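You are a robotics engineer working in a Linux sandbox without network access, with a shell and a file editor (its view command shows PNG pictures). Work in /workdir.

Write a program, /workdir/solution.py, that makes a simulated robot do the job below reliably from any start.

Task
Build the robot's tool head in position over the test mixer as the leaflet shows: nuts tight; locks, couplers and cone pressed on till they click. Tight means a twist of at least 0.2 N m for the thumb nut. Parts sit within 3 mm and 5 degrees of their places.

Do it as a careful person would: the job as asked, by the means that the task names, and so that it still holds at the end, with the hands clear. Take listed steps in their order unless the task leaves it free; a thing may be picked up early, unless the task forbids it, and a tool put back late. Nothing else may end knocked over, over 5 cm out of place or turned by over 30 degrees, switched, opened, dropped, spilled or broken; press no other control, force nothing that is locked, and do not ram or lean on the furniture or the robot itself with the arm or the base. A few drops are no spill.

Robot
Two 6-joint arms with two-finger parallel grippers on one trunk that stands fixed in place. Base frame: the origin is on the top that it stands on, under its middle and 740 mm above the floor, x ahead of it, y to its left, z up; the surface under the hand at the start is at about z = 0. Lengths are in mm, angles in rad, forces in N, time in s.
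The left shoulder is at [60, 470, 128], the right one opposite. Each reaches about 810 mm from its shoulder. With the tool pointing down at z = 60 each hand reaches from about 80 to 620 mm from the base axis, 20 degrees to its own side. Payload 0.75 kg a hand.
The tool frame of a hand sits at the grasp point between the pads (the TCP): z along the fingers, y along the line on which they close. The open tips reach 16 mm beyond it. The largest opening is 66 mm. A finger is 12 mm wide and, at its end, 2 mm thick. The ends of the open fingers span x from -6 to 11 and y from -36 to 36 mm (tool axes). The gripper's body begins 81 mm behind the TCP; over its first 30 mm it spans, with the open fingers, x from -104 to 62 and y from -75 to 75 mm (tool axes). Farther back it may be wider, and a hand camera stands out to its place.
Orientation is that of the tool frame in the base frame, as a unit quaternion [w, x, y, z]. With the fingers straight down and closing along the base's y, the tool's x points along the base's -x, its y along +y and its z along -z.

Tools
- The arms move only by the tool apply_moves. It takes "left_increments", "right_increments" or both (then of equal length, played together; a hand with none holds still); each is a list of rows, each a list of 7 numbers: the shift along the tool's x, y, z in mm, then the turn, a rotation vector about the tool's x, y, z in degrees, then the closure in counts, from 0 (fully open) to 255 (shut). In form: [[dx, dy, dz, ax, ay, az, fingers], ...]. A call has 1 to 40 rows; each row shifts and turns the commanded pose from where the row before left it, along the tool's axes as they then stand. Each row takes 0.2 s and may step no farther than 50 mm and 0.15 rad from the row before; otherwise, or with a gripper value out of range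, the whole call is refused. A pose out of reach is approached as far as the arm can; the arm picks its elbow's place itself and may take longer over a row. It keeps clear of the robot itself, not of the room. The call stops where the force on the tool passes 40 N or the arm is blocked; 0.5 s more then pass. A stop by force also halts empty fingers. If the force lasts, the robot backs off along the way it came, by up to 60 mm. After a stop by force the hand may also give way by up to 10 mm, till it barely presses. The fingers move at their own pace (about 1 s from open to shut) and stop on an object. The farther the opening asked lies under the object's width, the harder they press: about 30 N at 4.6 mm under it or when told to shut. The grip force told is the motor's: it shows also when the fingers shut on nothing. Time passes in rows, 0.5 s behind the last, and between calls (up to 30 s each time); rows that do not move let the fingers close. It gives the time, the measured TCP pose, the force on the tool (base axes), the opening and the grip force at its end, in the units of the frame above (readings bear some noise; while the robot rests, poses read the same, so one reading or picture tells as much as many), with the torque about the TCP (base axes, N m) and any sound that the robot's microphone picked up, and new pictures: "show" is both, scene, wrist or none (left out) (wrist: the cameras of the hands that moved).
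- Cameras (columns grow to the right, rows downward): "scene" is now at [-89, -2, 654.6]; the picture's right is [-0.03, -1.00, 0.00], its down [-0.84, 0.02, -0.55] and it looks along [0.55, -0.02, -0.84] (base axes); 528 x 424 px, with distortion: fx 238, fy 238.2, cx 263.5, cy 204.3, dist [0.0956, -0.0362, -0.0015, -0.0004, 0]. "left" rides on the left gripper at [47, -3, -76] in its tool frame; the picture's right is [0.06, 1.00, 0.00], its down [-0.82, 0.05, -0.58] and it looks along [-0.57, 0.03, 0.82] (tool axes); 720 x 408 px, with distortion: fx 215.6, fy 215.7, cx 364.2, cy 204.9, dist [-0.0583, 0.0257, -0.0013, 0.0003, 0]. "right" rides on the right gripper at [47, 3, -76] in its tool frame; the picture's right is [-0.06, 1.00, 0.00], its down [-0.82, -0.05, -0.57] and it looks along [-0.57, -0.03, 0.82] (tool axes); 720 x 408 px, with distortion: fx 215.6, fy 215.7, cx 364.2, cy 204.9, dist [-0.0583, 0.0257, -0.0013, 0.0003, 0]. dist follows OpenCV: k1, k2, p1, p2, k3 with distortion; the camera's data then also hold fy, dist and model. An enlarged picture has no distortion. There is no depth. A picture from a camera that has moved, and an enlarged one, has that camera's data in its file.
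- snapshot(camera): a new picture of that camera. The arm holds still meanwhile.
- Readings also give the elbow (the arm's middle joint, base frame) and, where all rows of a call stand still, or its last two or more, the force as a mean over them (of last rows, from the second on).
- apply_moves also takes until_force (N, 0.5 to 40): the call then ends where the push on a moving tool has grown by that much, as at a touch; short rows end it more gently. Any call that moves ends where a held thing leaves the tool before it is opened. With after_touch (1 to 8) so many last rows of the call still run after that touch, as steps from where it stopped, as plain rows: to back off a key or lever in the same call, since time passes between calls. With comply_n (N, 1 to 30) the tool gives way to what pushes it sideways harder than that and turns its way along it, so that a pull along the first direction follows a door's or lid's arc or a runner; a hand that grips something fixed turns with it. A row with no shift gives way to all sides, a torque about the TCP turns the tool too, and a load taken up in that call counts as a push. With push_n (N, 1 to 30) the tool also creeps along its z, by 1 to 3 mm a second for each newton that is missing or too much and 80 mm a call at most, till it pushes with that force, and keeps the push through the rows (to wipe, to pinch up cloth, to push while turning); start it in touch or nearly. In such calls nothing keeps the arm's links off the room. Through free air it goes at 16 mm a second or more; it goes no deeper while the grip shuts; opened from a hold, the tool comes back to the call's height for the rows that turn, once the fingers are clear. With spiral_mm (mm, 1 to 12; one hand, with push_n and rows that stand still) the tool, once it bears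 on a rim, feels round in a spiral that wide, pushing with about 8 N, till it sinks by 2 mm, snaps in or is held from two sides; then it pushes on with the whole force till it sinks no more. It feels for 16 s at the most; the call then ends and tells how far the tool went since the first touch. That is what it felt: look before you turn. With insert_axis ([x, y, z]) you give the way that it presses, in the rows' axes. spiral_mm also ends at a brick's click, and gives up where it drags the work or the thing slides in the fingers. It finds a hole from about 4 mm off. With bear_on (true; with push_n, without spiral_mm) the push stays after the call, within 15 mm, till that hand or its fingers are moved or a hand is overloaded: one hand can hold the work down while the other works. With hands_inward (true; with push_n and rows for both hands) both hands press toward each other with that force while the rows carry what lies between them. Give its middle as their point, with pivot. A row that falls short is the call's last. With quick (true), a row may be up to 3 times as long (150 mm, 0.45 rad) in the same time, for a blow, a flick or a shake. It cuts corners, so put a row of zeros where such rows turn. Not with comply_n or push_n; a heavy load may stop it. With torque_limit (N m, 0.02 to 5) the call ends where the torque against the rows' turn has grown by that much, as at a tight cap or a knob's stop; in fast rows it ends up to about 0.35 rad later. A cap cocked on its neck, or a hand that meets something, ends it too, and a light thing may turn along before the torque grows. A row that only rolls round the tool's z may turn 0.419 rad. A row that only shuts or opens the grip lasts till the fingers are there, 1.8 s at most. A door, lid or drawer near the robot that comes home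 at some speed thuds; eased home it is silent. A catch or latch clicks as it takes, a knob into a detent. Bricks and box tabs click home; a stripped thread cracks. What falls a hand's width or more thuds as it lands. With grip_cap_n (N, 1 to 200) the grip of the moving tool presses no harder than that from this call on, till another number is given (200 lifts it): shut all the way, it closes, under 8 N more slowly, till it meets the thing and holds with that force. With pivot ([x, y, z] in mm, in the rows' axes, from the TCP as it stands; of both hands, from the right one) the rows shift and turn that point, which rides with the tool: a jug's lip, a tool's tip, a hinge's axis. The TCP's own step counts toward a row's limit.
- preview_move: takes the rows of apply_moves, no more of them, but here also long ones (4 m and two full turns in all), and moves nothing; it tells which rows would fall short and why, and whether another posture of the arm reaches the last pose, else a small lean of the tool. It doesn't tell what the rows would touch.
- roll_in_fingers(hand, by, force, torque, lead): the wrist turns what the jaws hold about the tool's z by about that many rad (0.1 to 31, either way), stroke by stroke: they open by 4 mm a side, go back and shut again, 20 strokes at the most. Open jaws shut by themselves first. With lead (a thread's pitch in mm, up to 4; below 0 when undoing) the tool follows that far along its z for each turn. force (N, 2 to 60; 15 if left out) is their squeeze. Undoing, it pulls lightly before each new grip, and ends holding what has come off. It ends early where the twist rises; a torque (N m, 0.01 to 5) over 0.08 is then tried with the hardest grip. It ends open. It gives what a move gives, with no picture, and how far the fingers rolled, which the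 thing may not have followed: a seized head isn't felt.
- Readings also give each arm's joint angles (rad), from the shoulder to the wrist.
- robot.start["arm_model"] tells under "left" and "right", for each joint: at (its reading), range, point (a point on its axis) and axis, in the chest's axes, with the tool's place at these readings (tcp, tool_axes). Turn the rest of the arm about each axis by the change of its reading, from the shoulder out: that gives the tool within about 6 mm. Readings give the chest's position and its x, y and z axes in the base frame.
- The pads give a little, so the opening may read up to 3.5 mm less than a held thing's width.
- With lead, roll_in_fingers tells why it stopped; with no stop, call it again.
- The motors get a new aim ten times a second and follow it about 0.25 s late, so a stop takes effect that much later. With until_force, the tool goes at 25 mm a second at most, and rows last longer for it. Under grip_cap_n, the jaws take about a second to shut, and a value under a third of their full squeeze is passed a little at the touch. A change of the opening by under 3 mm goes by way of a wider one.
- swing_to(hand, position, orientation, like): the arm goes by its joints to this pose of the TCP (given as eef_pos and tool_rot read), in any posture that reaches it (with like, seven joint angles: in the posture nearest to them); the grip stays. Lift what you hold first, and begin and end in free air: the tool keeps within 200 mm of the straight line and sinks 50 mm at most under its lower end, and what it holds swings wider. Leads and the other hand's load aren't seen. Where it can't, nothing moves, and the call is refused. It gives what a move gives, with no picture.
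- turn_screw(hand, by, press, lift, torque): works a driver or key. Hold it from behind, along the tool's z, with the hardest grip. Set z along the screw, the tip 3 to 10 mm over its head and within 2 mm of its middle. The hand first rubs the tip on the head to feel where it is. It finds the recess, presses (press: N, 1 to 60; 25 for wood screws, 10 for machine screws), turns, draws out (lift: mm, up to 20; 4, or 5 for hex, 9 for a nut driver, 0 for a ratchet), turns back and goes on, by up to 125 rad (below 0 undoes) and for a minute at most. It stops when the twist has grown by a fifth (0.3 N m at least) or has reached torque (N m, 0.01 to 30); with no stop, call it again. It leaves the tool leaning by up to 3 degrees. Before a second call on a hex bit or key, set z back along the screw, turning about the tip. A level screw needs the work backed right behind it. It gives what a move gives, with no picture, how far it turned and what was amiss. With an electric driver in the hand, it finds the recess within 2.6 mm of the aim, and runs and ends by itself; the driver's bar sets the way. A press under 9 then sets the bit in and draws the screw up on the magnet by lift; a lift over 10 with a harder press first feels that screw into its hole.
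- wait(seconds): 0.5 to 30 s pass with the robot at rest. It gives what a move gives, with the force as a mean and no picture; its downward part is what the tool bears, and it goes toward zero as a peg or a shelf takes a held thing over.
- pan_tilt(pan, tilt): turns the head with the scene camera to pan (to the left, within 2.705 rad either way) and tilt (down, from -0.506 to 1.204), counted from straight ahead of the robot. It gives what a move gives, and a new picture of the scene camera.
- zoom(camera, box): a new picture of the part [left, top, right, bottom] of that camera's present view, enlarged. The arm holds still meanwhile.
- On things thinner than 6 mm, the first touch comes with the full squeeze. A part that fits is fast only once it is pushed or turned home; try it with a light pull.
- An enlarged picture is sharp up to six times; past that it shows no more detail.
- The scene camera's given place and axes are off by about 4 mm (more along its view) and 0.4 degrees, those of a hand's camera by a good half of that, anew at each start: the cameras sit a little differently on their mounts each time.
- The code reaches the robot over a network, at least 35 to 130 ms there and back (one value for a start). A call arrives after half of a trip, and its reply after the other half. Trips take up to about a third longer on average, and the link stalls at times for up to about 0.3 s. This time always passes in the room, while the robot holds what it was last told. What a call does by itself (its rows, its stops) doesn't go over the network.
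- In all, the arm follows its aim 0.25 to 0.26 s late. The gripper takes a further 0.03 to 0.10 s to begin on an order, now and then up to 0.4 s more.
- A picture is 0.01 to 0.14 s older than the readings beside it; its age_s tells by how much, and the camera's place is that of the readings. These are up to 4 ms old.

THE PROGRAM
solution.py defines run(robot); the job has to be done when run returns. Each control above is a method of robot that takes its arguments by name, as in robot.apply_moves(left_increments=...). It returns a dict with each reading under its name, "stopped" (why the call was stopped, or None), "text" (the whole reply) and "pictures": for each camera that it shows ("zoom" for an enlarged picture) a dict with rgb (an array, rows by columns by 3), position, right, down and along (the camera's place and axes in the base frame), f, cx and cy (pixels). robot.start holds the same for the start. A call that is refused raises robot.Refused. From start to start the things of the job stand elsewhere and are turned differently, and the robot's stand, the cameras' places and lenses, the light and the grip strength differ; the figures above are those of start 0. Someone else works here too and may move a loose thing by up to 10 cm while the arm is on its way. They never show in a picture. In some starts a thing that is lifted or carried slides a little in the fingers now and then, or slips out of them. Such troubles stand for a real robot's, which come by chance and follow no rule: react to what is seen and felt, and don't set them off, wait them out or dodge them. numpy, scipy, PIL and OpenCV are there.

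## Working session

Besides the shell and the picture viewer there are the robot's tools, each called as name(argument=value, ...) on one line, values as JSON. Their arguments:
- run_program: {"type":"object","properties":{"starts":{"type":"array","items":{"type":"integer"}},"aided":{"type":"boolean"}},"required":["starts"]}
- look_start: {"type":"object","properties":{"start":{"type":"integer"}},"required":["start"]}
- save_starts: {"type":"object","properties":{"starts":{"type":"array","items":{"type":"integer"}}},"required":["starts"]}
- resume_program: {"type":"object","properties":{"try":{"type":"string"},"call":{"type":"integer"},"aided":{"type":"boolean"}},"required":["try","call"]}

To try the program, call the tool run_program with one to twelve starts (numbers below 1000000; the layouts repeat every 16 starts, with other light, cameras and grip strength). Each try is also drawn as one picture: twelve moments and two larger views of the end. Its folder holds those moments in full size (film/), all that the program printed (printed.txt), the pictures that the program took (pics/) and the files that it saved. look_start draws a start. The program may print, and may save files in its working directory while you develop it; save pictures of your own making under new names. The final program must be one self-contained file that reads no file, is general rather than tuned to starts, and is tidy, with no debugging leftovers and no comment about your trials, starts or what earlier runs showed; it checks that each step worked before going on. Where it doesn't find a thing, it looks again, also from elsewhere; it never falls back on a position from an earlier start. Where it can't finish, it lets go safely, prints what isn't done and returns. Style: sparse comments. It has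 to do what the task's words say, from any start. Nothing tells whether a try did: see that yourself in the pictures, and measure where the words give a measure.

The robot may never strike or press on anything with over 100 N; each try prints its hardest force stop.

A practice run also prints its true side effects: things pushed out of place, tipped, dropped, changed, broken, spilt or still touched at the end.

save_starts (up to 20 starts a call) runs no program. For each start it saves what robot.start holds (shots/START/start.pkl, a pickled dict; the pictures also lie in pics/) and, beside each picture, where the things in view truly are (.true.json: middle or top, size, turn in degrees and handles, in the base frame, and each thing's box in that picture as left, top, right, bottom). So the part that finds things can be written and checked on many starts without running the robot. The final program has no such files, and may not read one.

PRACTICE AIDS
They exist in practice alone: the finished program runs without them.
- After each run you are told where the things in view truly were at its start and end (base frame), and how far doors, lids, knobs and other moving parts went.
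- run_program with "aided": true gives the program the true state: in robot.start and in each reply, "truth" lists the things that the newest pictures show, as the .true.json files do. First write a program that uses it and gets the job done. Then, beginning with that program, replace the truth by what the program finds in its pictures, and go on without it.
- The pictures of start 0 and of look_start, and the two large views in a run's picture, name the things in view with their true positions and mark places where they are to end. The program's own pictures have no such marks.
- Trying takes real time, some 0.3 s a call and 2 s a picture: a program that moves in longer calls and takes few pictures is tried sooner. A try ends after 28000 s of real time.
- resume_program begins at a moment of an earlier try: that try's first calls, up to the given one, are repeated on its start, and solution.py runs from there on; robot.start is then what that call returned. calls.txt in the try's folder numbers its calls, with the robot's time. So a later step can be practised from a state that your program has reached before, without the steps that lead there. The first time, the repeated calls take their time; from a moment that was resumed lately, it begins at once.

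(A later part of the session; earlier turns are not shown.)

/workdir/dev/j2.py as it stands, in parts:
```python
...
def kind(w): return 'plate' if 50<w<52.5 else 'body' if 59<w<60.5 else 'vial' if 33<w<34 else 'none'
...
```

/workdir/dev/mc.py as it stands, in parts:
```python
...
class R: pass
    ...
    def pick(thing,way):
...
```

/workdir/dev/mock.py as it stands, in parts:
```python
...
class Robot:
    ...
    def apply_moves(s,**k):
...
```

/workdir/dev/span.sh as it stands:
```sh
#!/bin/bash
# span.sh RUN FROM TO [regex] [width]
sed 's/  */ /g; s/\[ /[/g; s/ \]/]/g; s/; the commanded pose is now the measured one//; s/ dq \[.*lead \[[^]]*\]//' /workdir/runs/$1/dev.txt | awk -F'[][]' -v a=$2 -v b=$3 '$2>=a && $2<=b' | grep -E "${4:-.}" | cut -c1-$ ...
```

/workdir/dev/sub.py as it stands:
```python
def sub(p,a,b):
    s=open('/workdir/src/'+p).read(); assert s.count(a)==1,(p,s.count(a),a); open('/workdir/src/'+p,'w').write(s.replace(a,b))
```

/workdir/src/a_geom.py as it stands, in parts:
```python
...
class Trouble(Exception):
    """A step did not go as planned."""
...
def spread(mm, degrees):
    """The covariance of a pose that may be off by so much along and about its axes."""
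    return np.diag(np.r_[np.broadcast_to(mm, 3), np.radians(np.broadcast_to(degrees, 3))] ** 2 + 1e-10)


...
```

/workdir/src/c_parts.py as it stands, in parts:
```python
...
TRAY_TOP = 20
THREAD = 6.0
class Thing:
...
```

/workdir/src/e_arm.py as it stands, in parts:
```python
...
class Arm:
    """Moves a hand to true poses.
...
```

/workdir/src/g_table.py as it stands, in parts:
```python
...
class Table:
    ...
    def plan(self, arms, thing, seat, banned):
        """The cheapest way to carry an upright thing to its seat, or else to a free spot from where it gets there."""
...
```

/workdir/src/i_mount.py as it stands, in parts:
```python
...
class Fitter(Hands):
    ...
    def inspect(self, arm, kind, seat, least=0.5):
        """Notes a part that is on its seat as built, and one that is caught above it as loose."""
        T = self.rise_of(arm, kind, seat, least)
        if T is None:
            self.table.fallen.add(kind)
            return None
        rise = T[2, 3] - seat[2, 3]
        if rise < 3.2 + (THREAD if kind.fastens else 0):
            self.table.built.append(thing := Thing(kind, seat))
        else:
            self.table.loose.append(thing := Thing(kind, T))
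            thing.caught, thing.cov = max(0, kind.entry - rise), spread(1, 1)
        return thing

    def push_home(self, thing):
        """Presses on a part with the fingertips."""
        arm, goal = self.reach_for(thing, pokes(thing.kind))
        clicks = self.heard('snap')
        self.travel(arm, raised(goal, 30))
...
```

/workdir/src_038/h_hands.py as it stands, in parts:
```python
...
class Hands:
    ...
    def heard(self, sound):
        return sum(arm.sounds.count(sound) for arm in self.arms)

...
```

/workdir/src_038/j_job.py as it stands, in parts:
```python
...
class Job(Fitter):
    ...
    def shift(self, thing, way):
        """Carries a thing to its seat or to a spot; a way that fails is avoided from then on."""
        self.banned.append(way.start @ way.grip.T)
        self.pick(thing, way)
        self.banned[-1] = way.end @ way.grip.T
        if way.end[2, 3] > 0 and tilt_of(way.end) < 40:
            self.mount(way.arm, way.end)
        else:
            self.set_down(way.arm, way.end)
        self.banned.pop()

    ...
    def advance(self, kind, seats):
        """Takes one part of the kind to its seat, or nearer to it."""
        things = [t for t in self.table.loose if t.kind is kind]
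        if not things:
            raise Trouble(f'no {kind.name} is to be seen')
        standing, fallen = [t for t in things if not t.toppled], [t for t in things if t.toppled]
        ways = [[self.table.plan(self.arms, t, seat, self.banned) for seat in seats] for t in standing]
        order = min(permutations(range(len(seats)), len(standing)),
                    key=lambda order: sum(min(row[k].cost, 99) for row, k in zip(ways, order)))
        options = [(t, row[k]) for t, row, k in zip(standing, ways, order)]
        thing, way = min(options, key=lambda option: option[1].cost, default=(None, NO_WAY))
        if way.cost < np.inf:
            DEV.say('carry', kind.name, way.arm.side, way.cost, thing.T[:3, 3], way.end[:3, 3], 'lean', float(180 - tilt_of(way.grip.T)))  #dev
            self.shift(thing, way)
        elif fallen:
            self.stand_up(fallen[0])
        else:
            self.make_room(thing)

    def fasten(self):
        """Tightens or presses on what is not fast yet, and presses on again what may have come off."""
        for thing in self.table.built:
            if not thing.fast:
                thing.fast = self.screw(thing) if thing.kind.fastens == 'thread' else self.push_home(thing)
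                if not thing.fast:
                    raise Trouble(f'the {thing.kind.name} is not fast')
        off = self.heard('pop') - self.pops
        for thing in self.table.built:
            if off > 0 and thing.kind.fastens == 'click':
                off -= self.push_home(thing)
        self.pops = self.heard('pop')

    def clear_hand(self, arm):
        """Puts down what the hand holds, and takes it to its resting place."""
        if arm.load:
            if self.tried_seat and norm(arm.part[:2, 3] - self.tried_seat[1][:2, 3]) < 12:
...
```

```bash
cd /workdir; for r in runs/039_start*; do echo $(basename $r); grep -E "lowered (dock lock|air coupler|changer cone)|pressed|checked (dock lock|air coupler|changer cone)|heard" $r/dev.txt | sed 's/  */ /g; s/\[ /[/g; s/## //; s/REPLY //' | head -20 | tr '\n' ' ' | sed 's/\] \[[0-9]*\] lowered/]\n lowered/g' | cut -c1-220; echo; done
```

```text
039_start31
[185] heard: snap [186] lowered dock lock [-0.7 -0.6 0.7] [187] pressed 1 4 [-0.9 -0.4 13.7] [191] checked dock lock 0.90 [-0.3 -1.8 1.9]
 lowered dock lock [-0.3 -1.2 2. ] [213] heard: snap [213] pressed 1 16 [0.1 -1.5 20.7] [217] checked dock lock 0.87 [0.2 -2. 1.6] [319] heard: snap [319] lowered air coupler [-0.6 0.2 0.8] [320] pressed 1 4 [2.4 7.1 15.
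 lowered changer cone [0.6 0.1 0.9] [827] heard: snap [827] pressed 1 7 [1.3 2.1 5.9] [831] checked changer cone 0.82 [0.9 -0. -0.8] 

039_start32
[184] heard: snap [185] lowered dock lock [-0. -0.1 2.1] [186] pressed 1 4 [-1.7 -1.7 8.7] [190] checked dock lock 0.88 [0. -0.5 1.4] [209] heard: snap [210] lowered dock lock [-0.4 -0.6 1.8] [211] pressed 1 4 [3.4 6.5 1

039_start33
[187] heard: snap [187] lowered dock lock [-0.1 1.1 0.1] [188] pressed 1 4 [1.1 3.2 15.9] [192] checked dock lock 0.86 [0. -0.4 1. ] [208] heard: snap [209] lowered dock lock [-0.1 0.3 0.7] [210] pressed 1 4 [8.6 15.1 5.

039_start34
[196] heard: snap [196] lowered dock lock [-0.5 1.3 0.4] [197] pressed 1 4 [4.3 13.2 17.5] [201] checked dock lock 0.82 [-0.1 -0.8 3.5] [216] heard: snap [217] lowered dock lock [-0. 1.1 0.5] [218] pressed 1 4 [3.4 4.2 1

039_start35
[187] heard: snap [188] lowered dock lock [-0.2 -1.6 1. ] [189] pressed 1 4 [2.9 0.4 15.9] [193] checked dock lock 0.75 [0.4 -0.3 -0. ] [209] heard: snap [210] lowered dock lock [-0.1 -2.1 2.2] [211] pressed 1 4 [2.1 -1.

039_start36
[172] heard: snap [172] lowered dock lock [-0.1 0.2 0.6] [173] pressed 1 4 [2.9 1.8 7.4] [177] checked dock lock 0.89 [-0.2 -0.2 0.6] [193] heard: snap [194] lowered dock lock [-0.2 -0.2 1. ] [195] pressed 1 4 [2.4 3.7 1

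039_start37
[213] heard: snap [213] lowered dock lock [-0.7 0.2 -0. ] [214] pressed 1 4 [3.1 4.7 16.2] [218] checked dock lock 0.86 [-0.4 -0.9 -0. ] [234] heard: snap [234] lowered dock lock [-1.3 -0.4 0. ] [235] pressed 1 4 [-7.2 -

039_start38
[197] heard: snap [198] lowered dock lock [0.5 0.7 0.5] [199] pressed 1 4 [4. 7.9 4.7] [203] checked dock lock 0.90 [0.2 -0.2 0.5] [218] heard: snap [219] lowered dock lock [0.6 0.8 0.8] [220] pressed 1 4 [4. 5.5 17.5] [

039_start39
[186] heard: snap [187] lowered dock lock [-0.6 -0.2 -0.4] [188] pressed 1 4 [-1.3 -0.2 15. ] [192] checked dock lock 0.85 [-0.5 -1.5 1.3] [220] heard: snap [221] lowered dock lock [-0.2 -0.5 -0.2] [222] pressed 1 4 [1.8

039_start40
[215] heard: snap [216] lowered dock lock [0. 1. 0.9] [217] pressed 1 4 [0.7 3. 12.4] [221] checked dock lock 0.75 [-0.1 -0.5 1.3] [237] heard: snap [238] lowered dock lock [-0.8 1. 0.3] [239] pressed 1 4 [0.2 4. 17. ] [

039_start41
[195] lowered dock lock [-0.1 0.5 1.3] [203] pressed 0 25 [-1.5 0.1 26.3] [207] checked dock lock 0.89 [0.4 -0.5 1. ] [218] pressed 0 22 [-3.5 -6.9 33.7] [236] pressed 0 19 [-4.6 -10.1 29.9] [253] pressed 0 16 [-0.6 -1.8

039_start42
[207] heard: snap [207] lowered dock lock [-0.4 0.1 1.2] [208] pressed 1 4 [1.6 0.1 15.1] [212] checked dock lock 0.86 [-0.6 -0.5 1.4]
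 lowered dock lock [0.1 0.7 1.8] [238] heard: snap [238] pressed 1 13 [-0.3 -3.1 19.5] [242] checked dock lock 0.80 [-0. -0.6 1.1] [358] heard: snap [358] lowered air coupler [-0.3 -0.6 1.1] [359] pressed 1 4 [1.8 2.7 9.
```

```bash
cd /workdir; sed -n 192,206p runs/039_start41/calls.txt; cat > solution.py <<'E'
def run(robot):
    def show(tag, r):
        print(tag, r['clock'], r['right_eef_pos'], r['right_wrist_force'], r['right_gripper_width'], r['stopped'],
              [l for l in r['text'].split('\n') if 'heard' in l])
    show('start', robot.start)
    for i in range(14):
        show(i, robot.apply_moves(right_increments=[[0, 0, -1, 0, 0, 0, 255]] * 2 + [[0, 0, 0, 0, 0, 0, 255]] * 2))
    robot.snapshot(camera='right')
E
```

```text
192 357.5 s apply_moves
193 359.2 s apply_moves
194 360.8 s apply_moves
195 362.2 s apply_moves
196 362.4 s zoom
197 363.9 s apply_moves
198 365.6 s apply_moves
199 367.6 s apply_moves
200 369.9 s apply_moves
201 372.5 s apply_moves
202 375.4 s apply_moves
203 378.4 s apply_moves
204 379.7 s apply_moves
205 380.7 s apply_moves
206 382.3 s apply_moves
```

resume_program(try="039_start41", call=198)

```text
start 41: the program ran to its end; ended at 384 s after 15 calls; force stops 0; side effects: th lock0 is still touched; picture: runs/040_start41/film.png
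truly, at the start (base frame, mm): setting vial middle [178.0, 65.0, 31.0], turned -65.0 degrees; carrier plate middle [350.0, 220.0, 43.0], turned -75.0 degrees; gripper finger middle [265.0, -235.0, 35.0], turned -90.0 degrees; gripper finger middle [265.0, -290.0, 35.0], turned -90.0 degrees; gripper body middle [160.0, 241.0, 17.0], turned -61.0 degrees; finger sensor middle [325.0, -235.0, 23.0], turned -90.0 degrees; spacer sleeve middle [182.0, 334.0, 10.0], turned -92.0 degrees; finger sensor middle [325.0, -290.0, 23.0], turned -90.0 degrees; spacer sleeve middle [284.0, 366.0, 10.0], turned -116.0 degrees; flange bar middle [487.0, 228.0, 10.0], turned -106.0 degrees; air coupler middle [265.0, -355.0, 26.0], turned -90.0 degrees; thumb nut middle [241.0, -440.0, 7.0], turned -101.0 degrees; dock lock middle [364.0, -247.0, 9.0], turned -78.0 degrees; air coupler middle [325.0, -355.0, 26.0], turned -90.0 degrees; thumb nut middle [372.0, -476.0, 7.0], turned -102.0 degrees; dock lock middle [445.0, -284.0, 9.0], turned -114.0 degrees
truly, at the end (base frame, mm): setting vial middle [290.0, -50.0, 47.0], turned -79.0 degrees; carrier plate middle [290.0, -50.0, 137.0], turned -90.0 degrees; gripper finger middle [290.0, -26.0, 87.0], turned -90.0 degrees; gripper finger middle [289.0, -74.0, 87.0], turned -90.0 degrees; gripper body middle [160.0, 241.0, 17.0], turned -61.0 degrees; finger sensor middle [325.0, -235.0, 23.0], turned -90.0 degrees; spacer sleeve middle [182.0, 334.0, 10.0], turned -92.0 degrees; finger sensor middle [325.0, -290.0, 23.0], turned -90.0 degrees; spacer sleeve middle [284.0, 366.0, 10.0], turned -116.0 degrees; flange bar middle [487.0, 228.0, 10.0], turned -106.0 degrees; air coupler middle [265.0, -355.0, 26.0], turned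 -90.0 degrees; thumb nut middle [241.0, -440.0, 7.0], turned -101.0 degrees; dock lock middle [289.0, -133.0, 123.0], turned 12.0 degrees; air coupler middle [325.0, -355.0, 26.0], turned -90.0 degrees; thumb nut middle [372.0, -476.0, 7.0], turned -102.0 degrees; dock lock middle [445.0, -284.0, 9.0], turned -114.0 degrees
start 364.1 [292.7, -130.5, 124.1] [-2.1, -2.7, 10.1] 17.1 None []
0 365.6 [292.7, -130.5, 124.1] [-5.6, -5.7, 4.6] 17.1 None []
1 367.0 [292.7, -130.5, 124.1] [-3.4, -5.2, 1.0] 17.1 None []
2 368.4 [292.7, -130.5, 124.1] [-2.5, -3.7, -1.1] 17.1 None []
3 369.8 [292.7, -130.5, 124.2] [-3.5, -5.2, -5.0] 17.1 None []
4 371.2 [292.7, -130.5, 124.2] [-4.1, -4.9, -9.0] 17.1 None []
5 372.6 [292.8, -130.5, 124.2] [-2.7, -4.9, -9.2] 17.1 None []
6 374.1 [292.6, -131.0, 125.3] [-3.0, -3.5, -5.5] 17.1 None ['heard: pop']
7 375.5 [292.2, -131.1, 127.0] [-2.7, -3.9, -5.4] 17.1 None []
8 376.9 [292.5, -130.9, 128.1] [-2.9, -3.6, -6.9] 17.1 None []
9 378.4 [292.5, -131.0, 129.3] [-1.5, -2.1, -7.3] 17.1 None []
10 379.8 [292.5, -131.0, 130.3] [-2.0, -1.8, -5.7] 17.1 None []
11 381.2 [292.4, -131.0, 131.7] [0.2, 0.0, -7.0] 17.1 None []
12 382.6 [292.3, -131.4, 133.3] [1.2, 4.1, -2.4] 17.0 None []
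13 384.1 [292.2, -131.6, 133.7] [1.4, 1.4, -4.9] 17.0 None []
```

```bash
cd /workdir; dev/span.sh 039_start31 0 60 'found changer' 200; dev/span.sh 039_start31 790 815 '##|plan' 220; echo; dev/span.sh 039_start40 455 492 '##|fit#' 160 | grep -v "found \(thumb\|changer\|air\|finger\)"; echo; grep -l "heard:.*pop" runs/0*/dev.txt | tr '\n' ' '; grep -h "heard:.*pop" runs/0[23]*/dev.txt | cut -c1-120 | head
```

```text
[41] ## found changer cone [329.3 -185.1 -0.] -0.00
[790] ## twist 25.80 -0.02 -0.09 0.30 [-0.7 -0.4 -1.3]
[791] ## twist 25.80 -0.03 -0.03 0.32 [-0.7 -0.4 -1.3]
[792] ## twist 25.90 -0.04 0.03 0.33 [-0.8 -0.4 -1.4]
[795] ## checked thumb nut 0.74 [0.1 0.7 2.1]
[795] ## STATE 10 call 795
[795] plan changer cone picks [inf inf inf inf inf inf inf inf inf inf inf inf inf inf] puts [4.7 1.3 1.9 3.7 6.3 2. 4.2 7.6 1.5 1.9 3.7 6.2 2.1 4.2]
[795] ## TROUBLE no hand gets at the changer cone
[802] ## found changer cone [474.5 -343.2 -0.] -0.00
[802] plan changer cone picks [0.2 0.1 0.6 1.2 1.9 0.4 1. inf inf inf inf inf inf inf] puts [4.7 1.3 1.9 3.7 6.3 2. 4.2 7.7 1.5 1.9 3.7 6.2 2.1 4.2]
[802] ## carry changer cone right 1.39 [474.5 -343.2 -0.] [293.2 -4.4 166.] lean 10.00
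[811] ## gripped changer cone 38.80

[456] fit#140 dock 0.80 500 x [0.5 0.3 0.3 -0. 0. -0.1] sd [0.1 0.1 0.2 0.1 0.1 0.1]
[456] fit#141 check spacer sleeve 0.87 55 x [-0.5 -0.3 0.7 -0.3 0.3 0.] sd [0.1 0.1 0.4 0.3 0.3 1.]
[456] ## checked spacer sleeve 0.87 [0.3 -0.5 0.7]
[456] ## STATE 8 call 456
[456] ## carry flange bar right 10.19 [592.3 -24.2 0.] [110. -175. 0.] lean 40.00
[459] fit#142 flange bar 0.04 152 x [-0.5 0.4 -0.1 0. 0. -0.1] sd [0.9 0.4 0.7 0.2 0.2 0.3]
[459] ## TROUBLE the flange bar is not where it was
[473] ## found flange bar [597. -19.2 0.] -95.31
[473] ## carry flange bar right 15.89 [597. -19.2 0.] [110. -175. 0.] lean 40.00
[478] fit#143 flange bar 0.04 152 x [-1. -7.1 -0.3 -0.1 0. -0.5] sd [0.9 0.4 0.7 0.2 0.2 0.4]
[478] ## TROUBLE the flange bar is not where it was
[487] ## examined flange bar [549.9 33. 12.] 0.00 [556.6 32.2 -0.] [-0. -0. 1.]
[487] ## carry flange bar left 8.37 [556.6 32.2 -0.] [135. 25. 0.] lean 30.00
[490] fit#144 flange bar 0.88 182 x [0.5 -2.4 -0.7 0.1 0.1 -0.3] sd [0.1 0.1 0.2 0.2 0.2 0.1]
[492] fit#145 flange bar 0.73 317 x [0. -0.4 0.4 0. 0. -0.] sd [0.1 0.1 0.1 0.1 0.1 0.1]

runs/019_start0/dev.txt runs/023_start2/dev.txt runs/024_start2/dev.txt runs/025_start2/dev.txt runs/028_start0/dev.txt runs/029_start0/dev.txt runs/031_start10/dev.txt runs/031_start11/dev.txt runs/031_start12/dev.txt runs/031_start15/dev.txt runs/031_start22/dev.txt [511]   REPLY heard: pop, pop
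[569]   REPLY heard: pop
[570]   REPLY heard: pop
[651]   REPLY heard: pop, pop / stopped in row 7 (right hand): the held thing left the tool; the commanded pose is now t
[515]   REPLY heard: pop, pop
[843]   REPLY heard: pop
[732]   REPLY heard: pop
[746]   REPLY heard: pop
[786]   REPLY heard: pop, pop
[193]   REPLY heard: pop
```

```bash
cd /workdir; for r in runs/039_start*; do echo "$(basename $r) $(grep -E "checked changer cone" $r/dev.txt | tail -1 | sed 's/  */ /g') | nuts: $(grep -E "## twist|checked thumb" $r/dev.txt | grep -B1 "checked thumb" | grep twist | sed 's/  */ /g' | awk '{printf "thread %s twist %s; ", $5, $7}')"; done
```

```text
039_start31 [831] ## checked changer cone 0.82 [ 0.9 -0. -0.8] | nuts: thread -0.03 twist 0.37; thread -0.04 twist 0.33; 
039_start32 [858] ## checked changer cone 0.80 [-0. -0. -0.8] | nuts: thread 0.00 twist 0.35; thread -0.11 twist 0.34; 
039_start33 [864] ## checked changer cone 0.80 [-0.6 -0.1 -0.4] | nuts: thread -0.15 twist 0.33; thread -0.03 twist 0.35; 
039_start34 [827] ## checked changer cone 0.78 [ 0.5 -0.1 -0.7] | nuts: thread -0.01 twist 0.35; thread -0.02 twist 0.37; 
039_start35 [856] ## checked changer cone 0.71 [-0.3 -0.5 -0.1] | nuts: thread -0.01 twist 0.33; thread -0.03 twist 0.34; 
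039_start36 [831] ## checked changer cone 0.75 [ 0.1 -0.6 -0.2] | nuts: thread -0.01 twist 0.37; thread -0.06 twist 0.38; 
039_start37 [902] ## checked changer cone 0.74 [ 0. -0.5 -0.4] | nuts: thread -0.02 twist 0.32; thread -0.01 twist 0.32; 
039_start38 [865] ## checked changer cone 0.76 [-0.3 -0.6 -0.4] | nuts: thread -0.04 twist 0.33; thread -0.03 twist 0.41; 
039_start39 [838] ## checked changer cone 0.81 [-0.9 0.2 -0.5] | nuts: thread -0.07 twist 0.35; thread -0.02 twist 0.36; 
039_start40 [973] ## checked changer cone 0.75 [ 0.2 -1.1 -0.2] | nuts: thread -0.08 twist 0.34; thread -0.05 twist 0.33; 
039_start41  | nuts: 
039_start42 [932] ## checked changer cone 0.77 [ 0.4 0. -0.7] | nuts: thread -0.05 twist 0.37; thread -0.01 twist 0.36; 
```

```bash
cd /workdir; for s in 10 11 12 15 22; do echo "== $s"; grep -B3 -A3 "heard:.*pop" runs/031_start$s/dev.txt | sed 's/  */ /g; s/\[ /[/g; s/ dq \[.*lead \[[^]]*\]//' | cut -c1-130 | head -9; done; cat dev/exp_slip.py | head -50
```

```text
== 10
[192] fit#62 held dock lock 0.91 40 x [0.1 0.1 -0.4 -0.2 0.4 -0.1] sd [0.1 0.1 0.3 0.4 0.3 0.5]
[192] ## stands [-0.1 -0.6 3.2] 1.22
[192] ## pressed 1 4 [-5. -8.6 -9.6]
[193] REPLY heard: pop
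[193] went r [287.4 -173. 123.4] miss [0.1 0.1 0.8] [-0. 0.1 -0.1] F [-3.8 -6.3 -7.3] w 16.40
[195] went r [287.6 -172.5 148.4] miss [0.4 0.4 0.8] [0.2 -0.1 0.2] F [-0.6 -0.7 -8.2] w 28.60
[196] fit#63 dock 0.91 274 x [0.1 -0.2 -0. 0. -0. -0.1] sd [0.1 0.1 0.2 0.1 0.1 0.1]
== 11
[272] REPLY heard: snap
[272] went r [290.3 -177.5 123.7] miss [-0.2 1.7 2.7] [0.2 0.1 0.1] F [3.3 3.1 12.5] w 16.90
[272] ## pressed 1 7 [3.3 3.1 12.5]
[273] REPLY heard: pop
[273] went r [290.1 -175.8 126.9] miss [-0.1 -0.3 0.4] [-0.1 0.1 -0. ] F [-2.3 -2.9 -1.6] w 16.90
[275] went r [289.9 -176.1 151.4] miss [-1. -2. 1.2] [-0. 0.1 0.3] F [0.2 1. -7.8] w 28.80
[276] fit#80 dock 0.81 501 x [-0.4 0.1 -0.1 0.1 -0. 0.1] sd [0.1 0.1 0.2 0.1 0.1 0.1]
== 12
[201] fit#66 held dock lock 0.90 46 x [0.4 0.1 -0.2 -0.1 0. -0.1] sd [0.1 0.1 0.3 0.3 0.3 0.5]
[201] ## stands [-0.3 -1.4 3.2] 1.12
[201] ## pressed 1 4 [0.2 1.5 1.9]
[202] REPLY heard: pop
[202] went r [288.4 -170.5 124. ] miss [-0. 0.2 0.9] [-0.1 -0. 0. ] F [1.2 0.5 -3.2] w 16.80
[204] went r [288.8 -169.4 149. ] miss [0.1 0.3 1. ] [0.2 -0.1 0. ] F [-0.9 1.1 -6.2] w 28.60
[205] fit#67 dock 0.87 307 x [0.5 0.1 -0.1 -0.1 0. -0.1] sd [0.1 0.1 0.2 0.1 0.1 0.1]
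== 15
[215] REPLY heard: snap
[215] went r [290. 80. 119.7] miss [-0.5 3.4 3. ] [0.9 -0.2 0.2] F [6.2 15.8 11.4] w 15.90
[215] ## pressed 1 10 [6.2 15.8 11.4]
[216] REPLY heard: pop
[216] went r [289.5 83.2 123.1] miss [-0. -0.1 -0.3] [0. -0. 0.2] F [-3.8 -9.1 0.7] w 15.90
[218] went r [289.8 83.1 146.7] miss [0.9 -0.8 -5.9] [-0.2 0. -0.3] F [-2. -1.7 -6.8] w 28.90
[219] fit#68 dock 0.85 266 x [0.1 0.3 0.1 -0.1 0. -0. ] sd [0.1 0.1 0.2 0.1 0. 0.1]
== 22
[206] ## stands [0.1 0.6 -1.1] 0.48
[206] ## pressed 1 4 [2.9 3.8 0.7]
[207] went r [286.5 -171.6 121.1] miss [-0.3 -0. -0.6] [0. 0.1 -0.1] F [-1.8 -4. -9.1] w 16.20
[208] REPLY heard: pop
[209] went r [286.1 -171.5 144.6] miss [0.3 0.8 0.3] [0.2 -0.1 -0. ] F [-0.5 0.1 -6.8] w 29.40
[210] fit#71 dock 0.85 315 x [0.2 -0.2 -0.1 -0. -0. -0.1] sd [0.1 0.1 0.2 0.1 0.1 0.1]
[210] fit#72 check dock lock 0.83 46 x [-0.5 0.1 1.8 -0.6 -0.3 0. ] sd [0.1 0.2 0.5 0.6 0.5 1. ]
_travel, _run, _persist = Hands.travel, run, Job.persist
todo, rng = [], None
LOW = globals().get('LOW', 0)
def travel(self, arm, goal):
    if arm.load and arm.load.kind in todo:
        todo.remove(arm.load.kind)
        self.park(self.arms[arm is self.arms[0]]); arm.regain()
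        poses = route(arm, self.table.room(), goal)
        k = int(len(poses) * rng.uniform(0.15, 0.6)) + 1
        if GAP:
            y = self.table.dock.T[1, 3] - rng.uniform(105, 165)
            k = int(np.argmin([abs(T[1, 3] - y) for T in poses])) + 1
        if arm.load.kind.sunk and rng.random() < LOW: k = 1
        arm.move(*poses[:k], step=30)
        arm.lost, at, arm.load, arm.counts = arm.load.kind, arm.part[:3, 3], None, 0
        arm.go(*poses[k:k + 4], step=30); arm.open_to(0)
        DEV.say('DROPPED', arm.lost.name, at)
        raise Trouble('test slip')
    _travel(self, arm, goal)
Hands.travel = travel
Fitter.screw = lambda self, nut: True
def persist(self, action, *args):
    try:
        _persist(self, action, *args)
    except (Trouble, self.robot.Refused) as e:
        DEV.say('GAVE UP', e)
        if not args or args[0] in (PLATE, BODY, BAR) or self.gave: raise
        self.gave = 1
        lost = args[0]; miss = self.table.missing
        DEV.save = lambda *a: None
        self.table.missing = lambda: [k for i, k in enumerate(miss()) if k is not lost or lost in miss()[:i]]
        self.leave()
Job.persist = persist; Job.gave = 0
_examine = Hands.examine
def examine(self, kind, point):
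    _examine(self, kind, point)
    for side in ('left', 'right')[::1 if point[1] > 0 else -1][:1]:
        tr = self.robot.snapshot(camera=side).get('truth') or []
        for t in (tr['things'] if isinstance(tr, dict) else tr):
            if t.get('name') == kind.name and norm(np.array(t['centre'][:2]) - point[:2]) < 80: DEV.say('   truth', t['centre'], t.get('tilt'))
Hands.examine = examine
def run(robot):
    global rng
    rng = np.random.default_rng(int(abs(robot.start['left_eef_pos'][0]) * 10) + SEED)
    todo.extend(k for k, _, _ in STEPS if rng.random() < (0.25 if k in (PLATE, BODY) else 0.4))
    if GAP: todo[:] = [k for k in (FINGER, SENSOR, COUPLER, FINGER, SENSOR, COUPLER, LOCK) if rng.random() < (0.8 if k.sunk else 0.3)]
    _run(robot)
```

```bash
cd /workdir; PYTHONPATH=dev python3 - <<'E'
from sub import sub
sub('i_mount.py','''        if rise < 3.2 + (THREAD if kind.fastens else 0):
            self.table.built.append(thing := Thing(kind, seat))
        else:
            self.table.loose.append(thing := Thing(kind, T))
            thing.caught, thing.cov = max(0, kind.entry - rise), spread(1, 1)
        return thing
''','''        if rise < 3.2 + (THREAD if kind.fastens else 0):
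            self.table.built.append(thing := Thing(kind, seat))
        else:
            self.note_caught(thing := Thing(kind, T), rise)
        return thing

    def note_caught(self, thing, rise=0.0):
        """Notes a part on the assembly as one that has to be lifted off and put on anew."""
        thing.caught, thing.cov = max(0, thing.kind.entry - rise), spread(1, 1)
        self.table.loose.append(thing)
''')
sub('j_job.py','''        self.pick(thing, way)
        self.banned[-1] = way.end @ way.grip.T
''','''        pops = self.heard('pop')
        self.pick(thing, way)
        self.pops += self.heard('pop') - pops
        self.banned[-1] = way.end @ way.grip.T
''')
sub('j_job.py','''        ways = [[self.table.plan(self.arms, t, seat, self.banned) for seat in seats] for t in standing]
''','''        standing = [t for t in standing if t.T[2, 3] > 2 * TRAY_TOP] or standing
        ways = [[self.table.plan(self.arms, t, seat, self.banned) for seat in seats] for t in standing]
''')
sub('j_job.py','''        """Takes one part of the kind to its seat, or nearer to it."""''','''        """Takes one part of the kind to its seat, or nearer to it; one that is caught on the assembly goes first."""''')
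sub('j_job.py','''                if not thing.fast:
                    raise Trouble(f'the {thing.kind.name} is not fast')
''','''                if not thing.fast and thing.kind.fastens == 'click':
                    self.table.built.remove(thing)
                    self.note_caught(thing)
                if not thing.fast:
                    raise Trouble(f'the {thing.kind.name} is not fast')
''')
E
cat > dev/exp_deaf.py <<'E'
_note = Arm.note
deaf = dict(n=0, skip=None)
def note(self, reply):
    if deaf['skip'] is None:
        deaf['skip'] = [(1, 4, 7), (2, 5, 7), (1, 5, 7), (2, 4, 7)][int(abs(reply['left_eef_pos'][0]) * 10) % 4]
    if 'snap' in reply['text']:
        deaf['n'] += 1
        if deaf['n'] in deaf['skip']:
            DEV.say('UNHEARD', deaf['n'])
            reply = dict(reply, text=reply['text'].replace('snap', ''))
    _note(self, reply)
Arm.note = note
Fitter.screw = (lambda f: f)(Fitter.screw)
E
sed -i '$d' dev/exp_deaf.py; python3 dev/build.py dev/exp_deaf.py
```

```text
2126 lines
```

run_program(starts=[41,31,37,36], aided=true)

```text
start 41: the program ran to its end; ended at 1964 s after 1101 calls; force stops 0; side effects: none; picture: runs/041_start41/film.png
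truly, at the start (base frame, mm): setting vial middle [178.0, 65.0, 31.0], turned -65.0 degrees; carrier plate middle [350.0, 220.0, 43.0], turned -75.0 degrees; gripper finger middle [265.0, -235.0, 35.0], turned -90.0 degrees; gripper finger middle [265.0, -290.0, 35.0], turned -90.0 degrees; gripper body middle [160.0, 241.0, 17.0], turned -61.0 degrees; finger sensor middle [325.0, -235.0, 23.0], turned -90.0 degrees; spacer sleeve middle [182.0, 334.0, 10.0], turned -92.0 degrees; finger sensor middle [325.0, -290.0, 23.0], turned -90.0 degrees; spacer sleeve middle [284.0, 366.0, 10.0], turned -116.0 degrees; flange bar middle [487.0, 228.0, 10.0], turned -106.0 degrees; air coupler middle [265.0, -355.0, 26.0], turned -90.0 degrees; thumb nut middle [241.0, -440.0, 7.0], turned -101.0 degrees; dock lock middle [364.0, -247.0, 9.0], turned -78.0 degrees; air coupler middle [325.0, -355.0, 26.0], turned -90.0 degrees; thumb nut middle [372.0, -476.0, 7.0], turned -102.0 degrees; dock lock middle [445.0, -284.0, 9.0], turned -114.0 degrees
truly, at the end (base frame, mm): setting vial middle [289.0, -51.0, 47.0], turned -31.0 degrees; carrier plate middle [290.0, -51.0, 137.0], turned -90.0 degrees; gripper finger middle [291.0, -26.0, 87.0], turned -90.0 degrees; gripper finger middle [290.0, -74.0, 87.0], turned -91.0 degrees; gripper body middle [290.0, -50.0, 121.0], turned -90.0 degrees; finger sensor middle [311.0, -30.0, 140.0], turned -42.0 degrees; finger sensor middle [311.0, -70.0, 140.0], turned -59.0 degrees; spacer sleeve middle [290.0, -3.0, 148.0], turned -175.0 degrees; flange bar middle [289.0, -50.0, 168.0], turned 90.0 degrees; air coupler middle [268.0, -30.0, 144.0], turned -75.0 degrees; thumb nut middle [290.0, -99.0, 173.0], turned -166.0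 degrees; dock lock middle [290.0, -132.0, 113.0], turned 23.0 degrees; air coupler middle [268.0, -70.0, 144.0], turned -30.0 degrees; thumb nut middle [290.0, -3.0, 173.0], turned -83.0 degrees; dock lock middle [290.0, 32.0, 113.0], turned -55.0 degrees; changer cone middle [289.0, -50.0, 182.0], turned -74.0 degrees

start 31: the program ran to its end; ended at 1395 s after 739 calls; force stops 0; side effects: none; picture: runs/041_start31/film.png
truly, at the start (base frame, mm): setting vial middle [222.0, 164.0, 31.0], turned -60.0 degrees; carrier plate middle [346.0, 209.0, 43.0], turned -92.0 degrees; gripper finger middle [265.0, -185.0, 35.0], turned -90.0 degrees; gripper finger middle [265.0, -240.0, 35.0], turned -90.0 degrees; gripper body middle [132.0, 187.0, 17.0], turned -84.0 degrees; finger sensor middle [325.0, -185.0, 23.0], turned -90.0 degrees; spacer sleeve middle [253.0, 450.0, 10.0], turned -93.0 degrees; finger sensor middle [325.0, -240.0, 23.0], turned -90.0 degrees; spacer sleeve middle [189.0, 431.0, 10.0], turned -61.0 degrees; flange bar middle [502.0, 151.0, 10.0], turned -105.0 degrees; air coupler middle [265.0, -305.0, 26.0], turned -90.0 degrees; thumb nut middle [132.0, -341.0, 7.0], turned -56.0 degrees; dock lock middle [491.0, -128.0, 9.0], turned -85.0 degrees; air coupler middle [325.0, -305.0, 26.0], turned -90.0 degrees; thumb nut middle [371.0, -365.0, 7.0], turned -79.0 degrees; dock lock middle [359.0, -128.0, 9.0], turned -58.0 degrees
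truly, at the end (base frame, mm): setting vial middle [291.0, 0.0, 47.0], turned -46.0 degrees; carrier plate middle [291.0, -1.0, 137.0], turned 90.0 degrees; gripper finger middle [291.0, -25.0, 87.0], turned -90.0 degrees; gripper finger middle [291.0, 23.0, 87.0], turned 90.0 degrees; gripper body middle [291.0, -1.0, 121.0], turned -90.0 degrees; finger sensor middle [313.0, -20.0, 141.0], turned -74.0 degrees; spacer sleeve middle [253.0, 450.0, 10.0], turned -93.0 degrees; finger sensor middle [313.0, 20.0, 141.0], turned -44.0 degrees; spacer sleeve middle [189.0, 431.0, 10.0], turned -61.0 degrees; flange bar middle [502.0, 151.0, 10.0], turned -105.0 degrees; air coupler middle [270.0, -21.0, 144.0], turned -30.0 degrees; thumb nut middle [132.0, -341.0, 7.0], turned -56.0 degrees; dock lock middle [290.0, 82.0, 113.0], turned 9.0 degrees; air coupler middle [270.0, 19.0, 144.0], turned -55.0 degrees; thumb nut middle [371.0, -365.0, 7.0], turned -79.0 degrees; dock lock middle [290.0, -82.0, 113.0], turned 108.0 degrees
Stopped because the air coupler is not fast. Not mounted or not fast: 1 air coupler, 2 spacer sleeve, 1 flange bar, 2 thumb nut, 1 changer cone

start 37: the program ran to its end; ended at 1995 s after 1084 calls; force stops 0; side effects: none; picture: runs/041_start37/film.png
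truly, at the start (base frame, mm): setting vial middle [378.0, -53.0, 31.0], turned -74.0 degrees; carrier plate middle [341.0, 95.0, 43.0], turned -105.0 degrees; gripper finger middle [265.0, -335.0, 35.0], turned -90.0 degrees; gripper finger middle [265.0, -390.0, 35.0], turned -90.0 degrees; gripper body middle [209.0, 151.0, 17.0], turned -79.0 degrees; finger sensor middle [325.0, -335.0, 23.0], turned -90.0 degrees; spacer sleeve middle [365.0, 303.0, 10.0], turned -125.0 degrees; finger sensor middle [325.0, -390.0, 23.0], turned -90.0 degrees; spacer sleeve middle [449.0, 204.0, 10.0], turned -89.0 degrees; flange bar middle [505.0, 110.0, 10.0], turned -65.0 degrees; air coupler middle [265.0, -455.0, 26.0], turned -90.0 degrees; thumb nut middle [244.0, -542.0, 7.0], turned -82.0 degrees; dock lock middle [339.0, -269.0, 9.0], turned -116.0 degrees; air coupler middle [325.0, -455.0, 26.0], turned -90.0 degrees; thumb nut middle [398.0, -582.0, 7.0], turned -67.0 degrees; dock lock middle [381.0, -291.0, 9.0], turned -104.0 degrees
truly, at the end (base frame, mm): setting vial middle [290.0, -150.0, 47.0], turned -58.0 degrees; carrier plate middle [290.0, -151.0, 137.0], turned 90.0 degrees; gripper body middle [290.0, -151.0, 121.0], turned -90.0 degrees; finger sensor middle [312.0, -171.0, 140.0], turned -74.0 degrees; spacer sleeve middle [290.0, -103.0, 148.0], turned -156.0 degrees; spacer sleeve middle [290.0, -198.0, 148.0], turned -88.0 degrees; flange bar middle [290.0, -151.0, 168.0], turned -90.0 degrees; air coupler middle [268.0, -171.0, 144.0], turned 0.0 degrees; thumb nut middle [290.0, -199.0, 173.0], turned -134.0 degrees; dock lock middle [290.0, -232.0, 113.0], turned -161.0 degrees; air coupler middle [268.0, -131.0, 144.0], turned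 -24.0 degrees; thumb nut middle [290.0, -103.0, 173.0], turned 31.0 degrees; dock lock middle [290.0, -68.0, 113.0], turned -21.0 degrees; changer cone middle [290.0, -151.0, 182.0], turned -90.0 degrees; tool head leaflet middle [613.0, -439.0, 133.0], turned -103.0 degrees

start 36: the program ran to its end; ended at 1736 s after 1005 calls; force stops 0; side effects: none; picture: runs/041_start36/film.png
truly, at the start (base frame, mm): setting vial middle [321.0, 17.0, 31.0], turned -113.0 degrees; carrier plate middle [304.0, 197.0, 43.0], turned -94.0 degrees; gripper finger middle [215.0, -235.0, 35.0], turned -90.0 degrees; gripper finger middle [215.0, -290.0, 35.0], turned -90.0 degrees; gripper body middle [117.0, 188.0, 17.0], turned -107.0 degrees; finger sensor middle [275.0, -235.0, 23.0], turned -90.0 degrees; spacer sleeve middle [177.0, 315.0, 10.0], turned -100.0 degrees; finger sensor middle [275.0, -290.0, 23.0], turned -90.0 degrees; spacer sleeve middle [226.0, 392.0, 10.0], turned -93.0 degrees; flange bar middle [411.0, 82.0, 10.0], turned -76.0 degrees; air coupler middle [215.0, -355.0, 26.0], turned -90.0 degrees; thumb nut middle [76.0, -334.0, 7.0], turned -58.0 degrees; dock lock middle [350.0, -121.0, 9.0], turned -110.0 degrees; air coupler middle [275.0, -355.0, 26.0], turned -90.0 degrees; thumb nut middle [262.0, -449.0, 7.0], turned -129.0 degrees; dock lock middle [327.0, -300.0, 9.0], turned -69.0 degrees
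truly, at the end (base frame, mm): setting vial middle [241.0, -49.0, 47.0], turned -113.0 degrees; carrier plate middle [240.0, -49.0, 137.0], turned 90.0 degrees; gripper body middle [240.0, -49.0, 121.0], turned -90.0 degrees; finger sensor middle [261.0, -29.0, 140.0], turned -15.0 degrees; spacer sleeve middle [240.0, -2.0, 148.0], turned -131.0 degrees; finger sensor middle [261.0, -69.0, 140.0], turned -75.0 degrees; spacer sleeve middle [240.0, -97.0, 148.0], turned 20.0 degrees; flange bar middle [241.0, -49.0, 168.0], turned -90.0 degrees; air coupler middle [219.0, -69.0, 144.0], turned -30.0 degrees; thumb nut middle [240.0, -1.0, 173.0], turned -125.0 degrees; dock lock middle [240.0, -132.0, 113.0], turned -23.0 degrees; air coupler middle [219.0, -29.0, 144.0], turned -45.0 degrees; thumb nut middle [240.0, -97.0, 173.0], turned -124.0 degrees; dock lock middle [240.0, 32.0, 113.0], turned 22.0 degrees; changer cone middle [241.0, -49.0, 182.0], turned -61.0 degrees; tool head leaflet middle [515.0, -406.0, 133.0], turned -86.0 degrees
```

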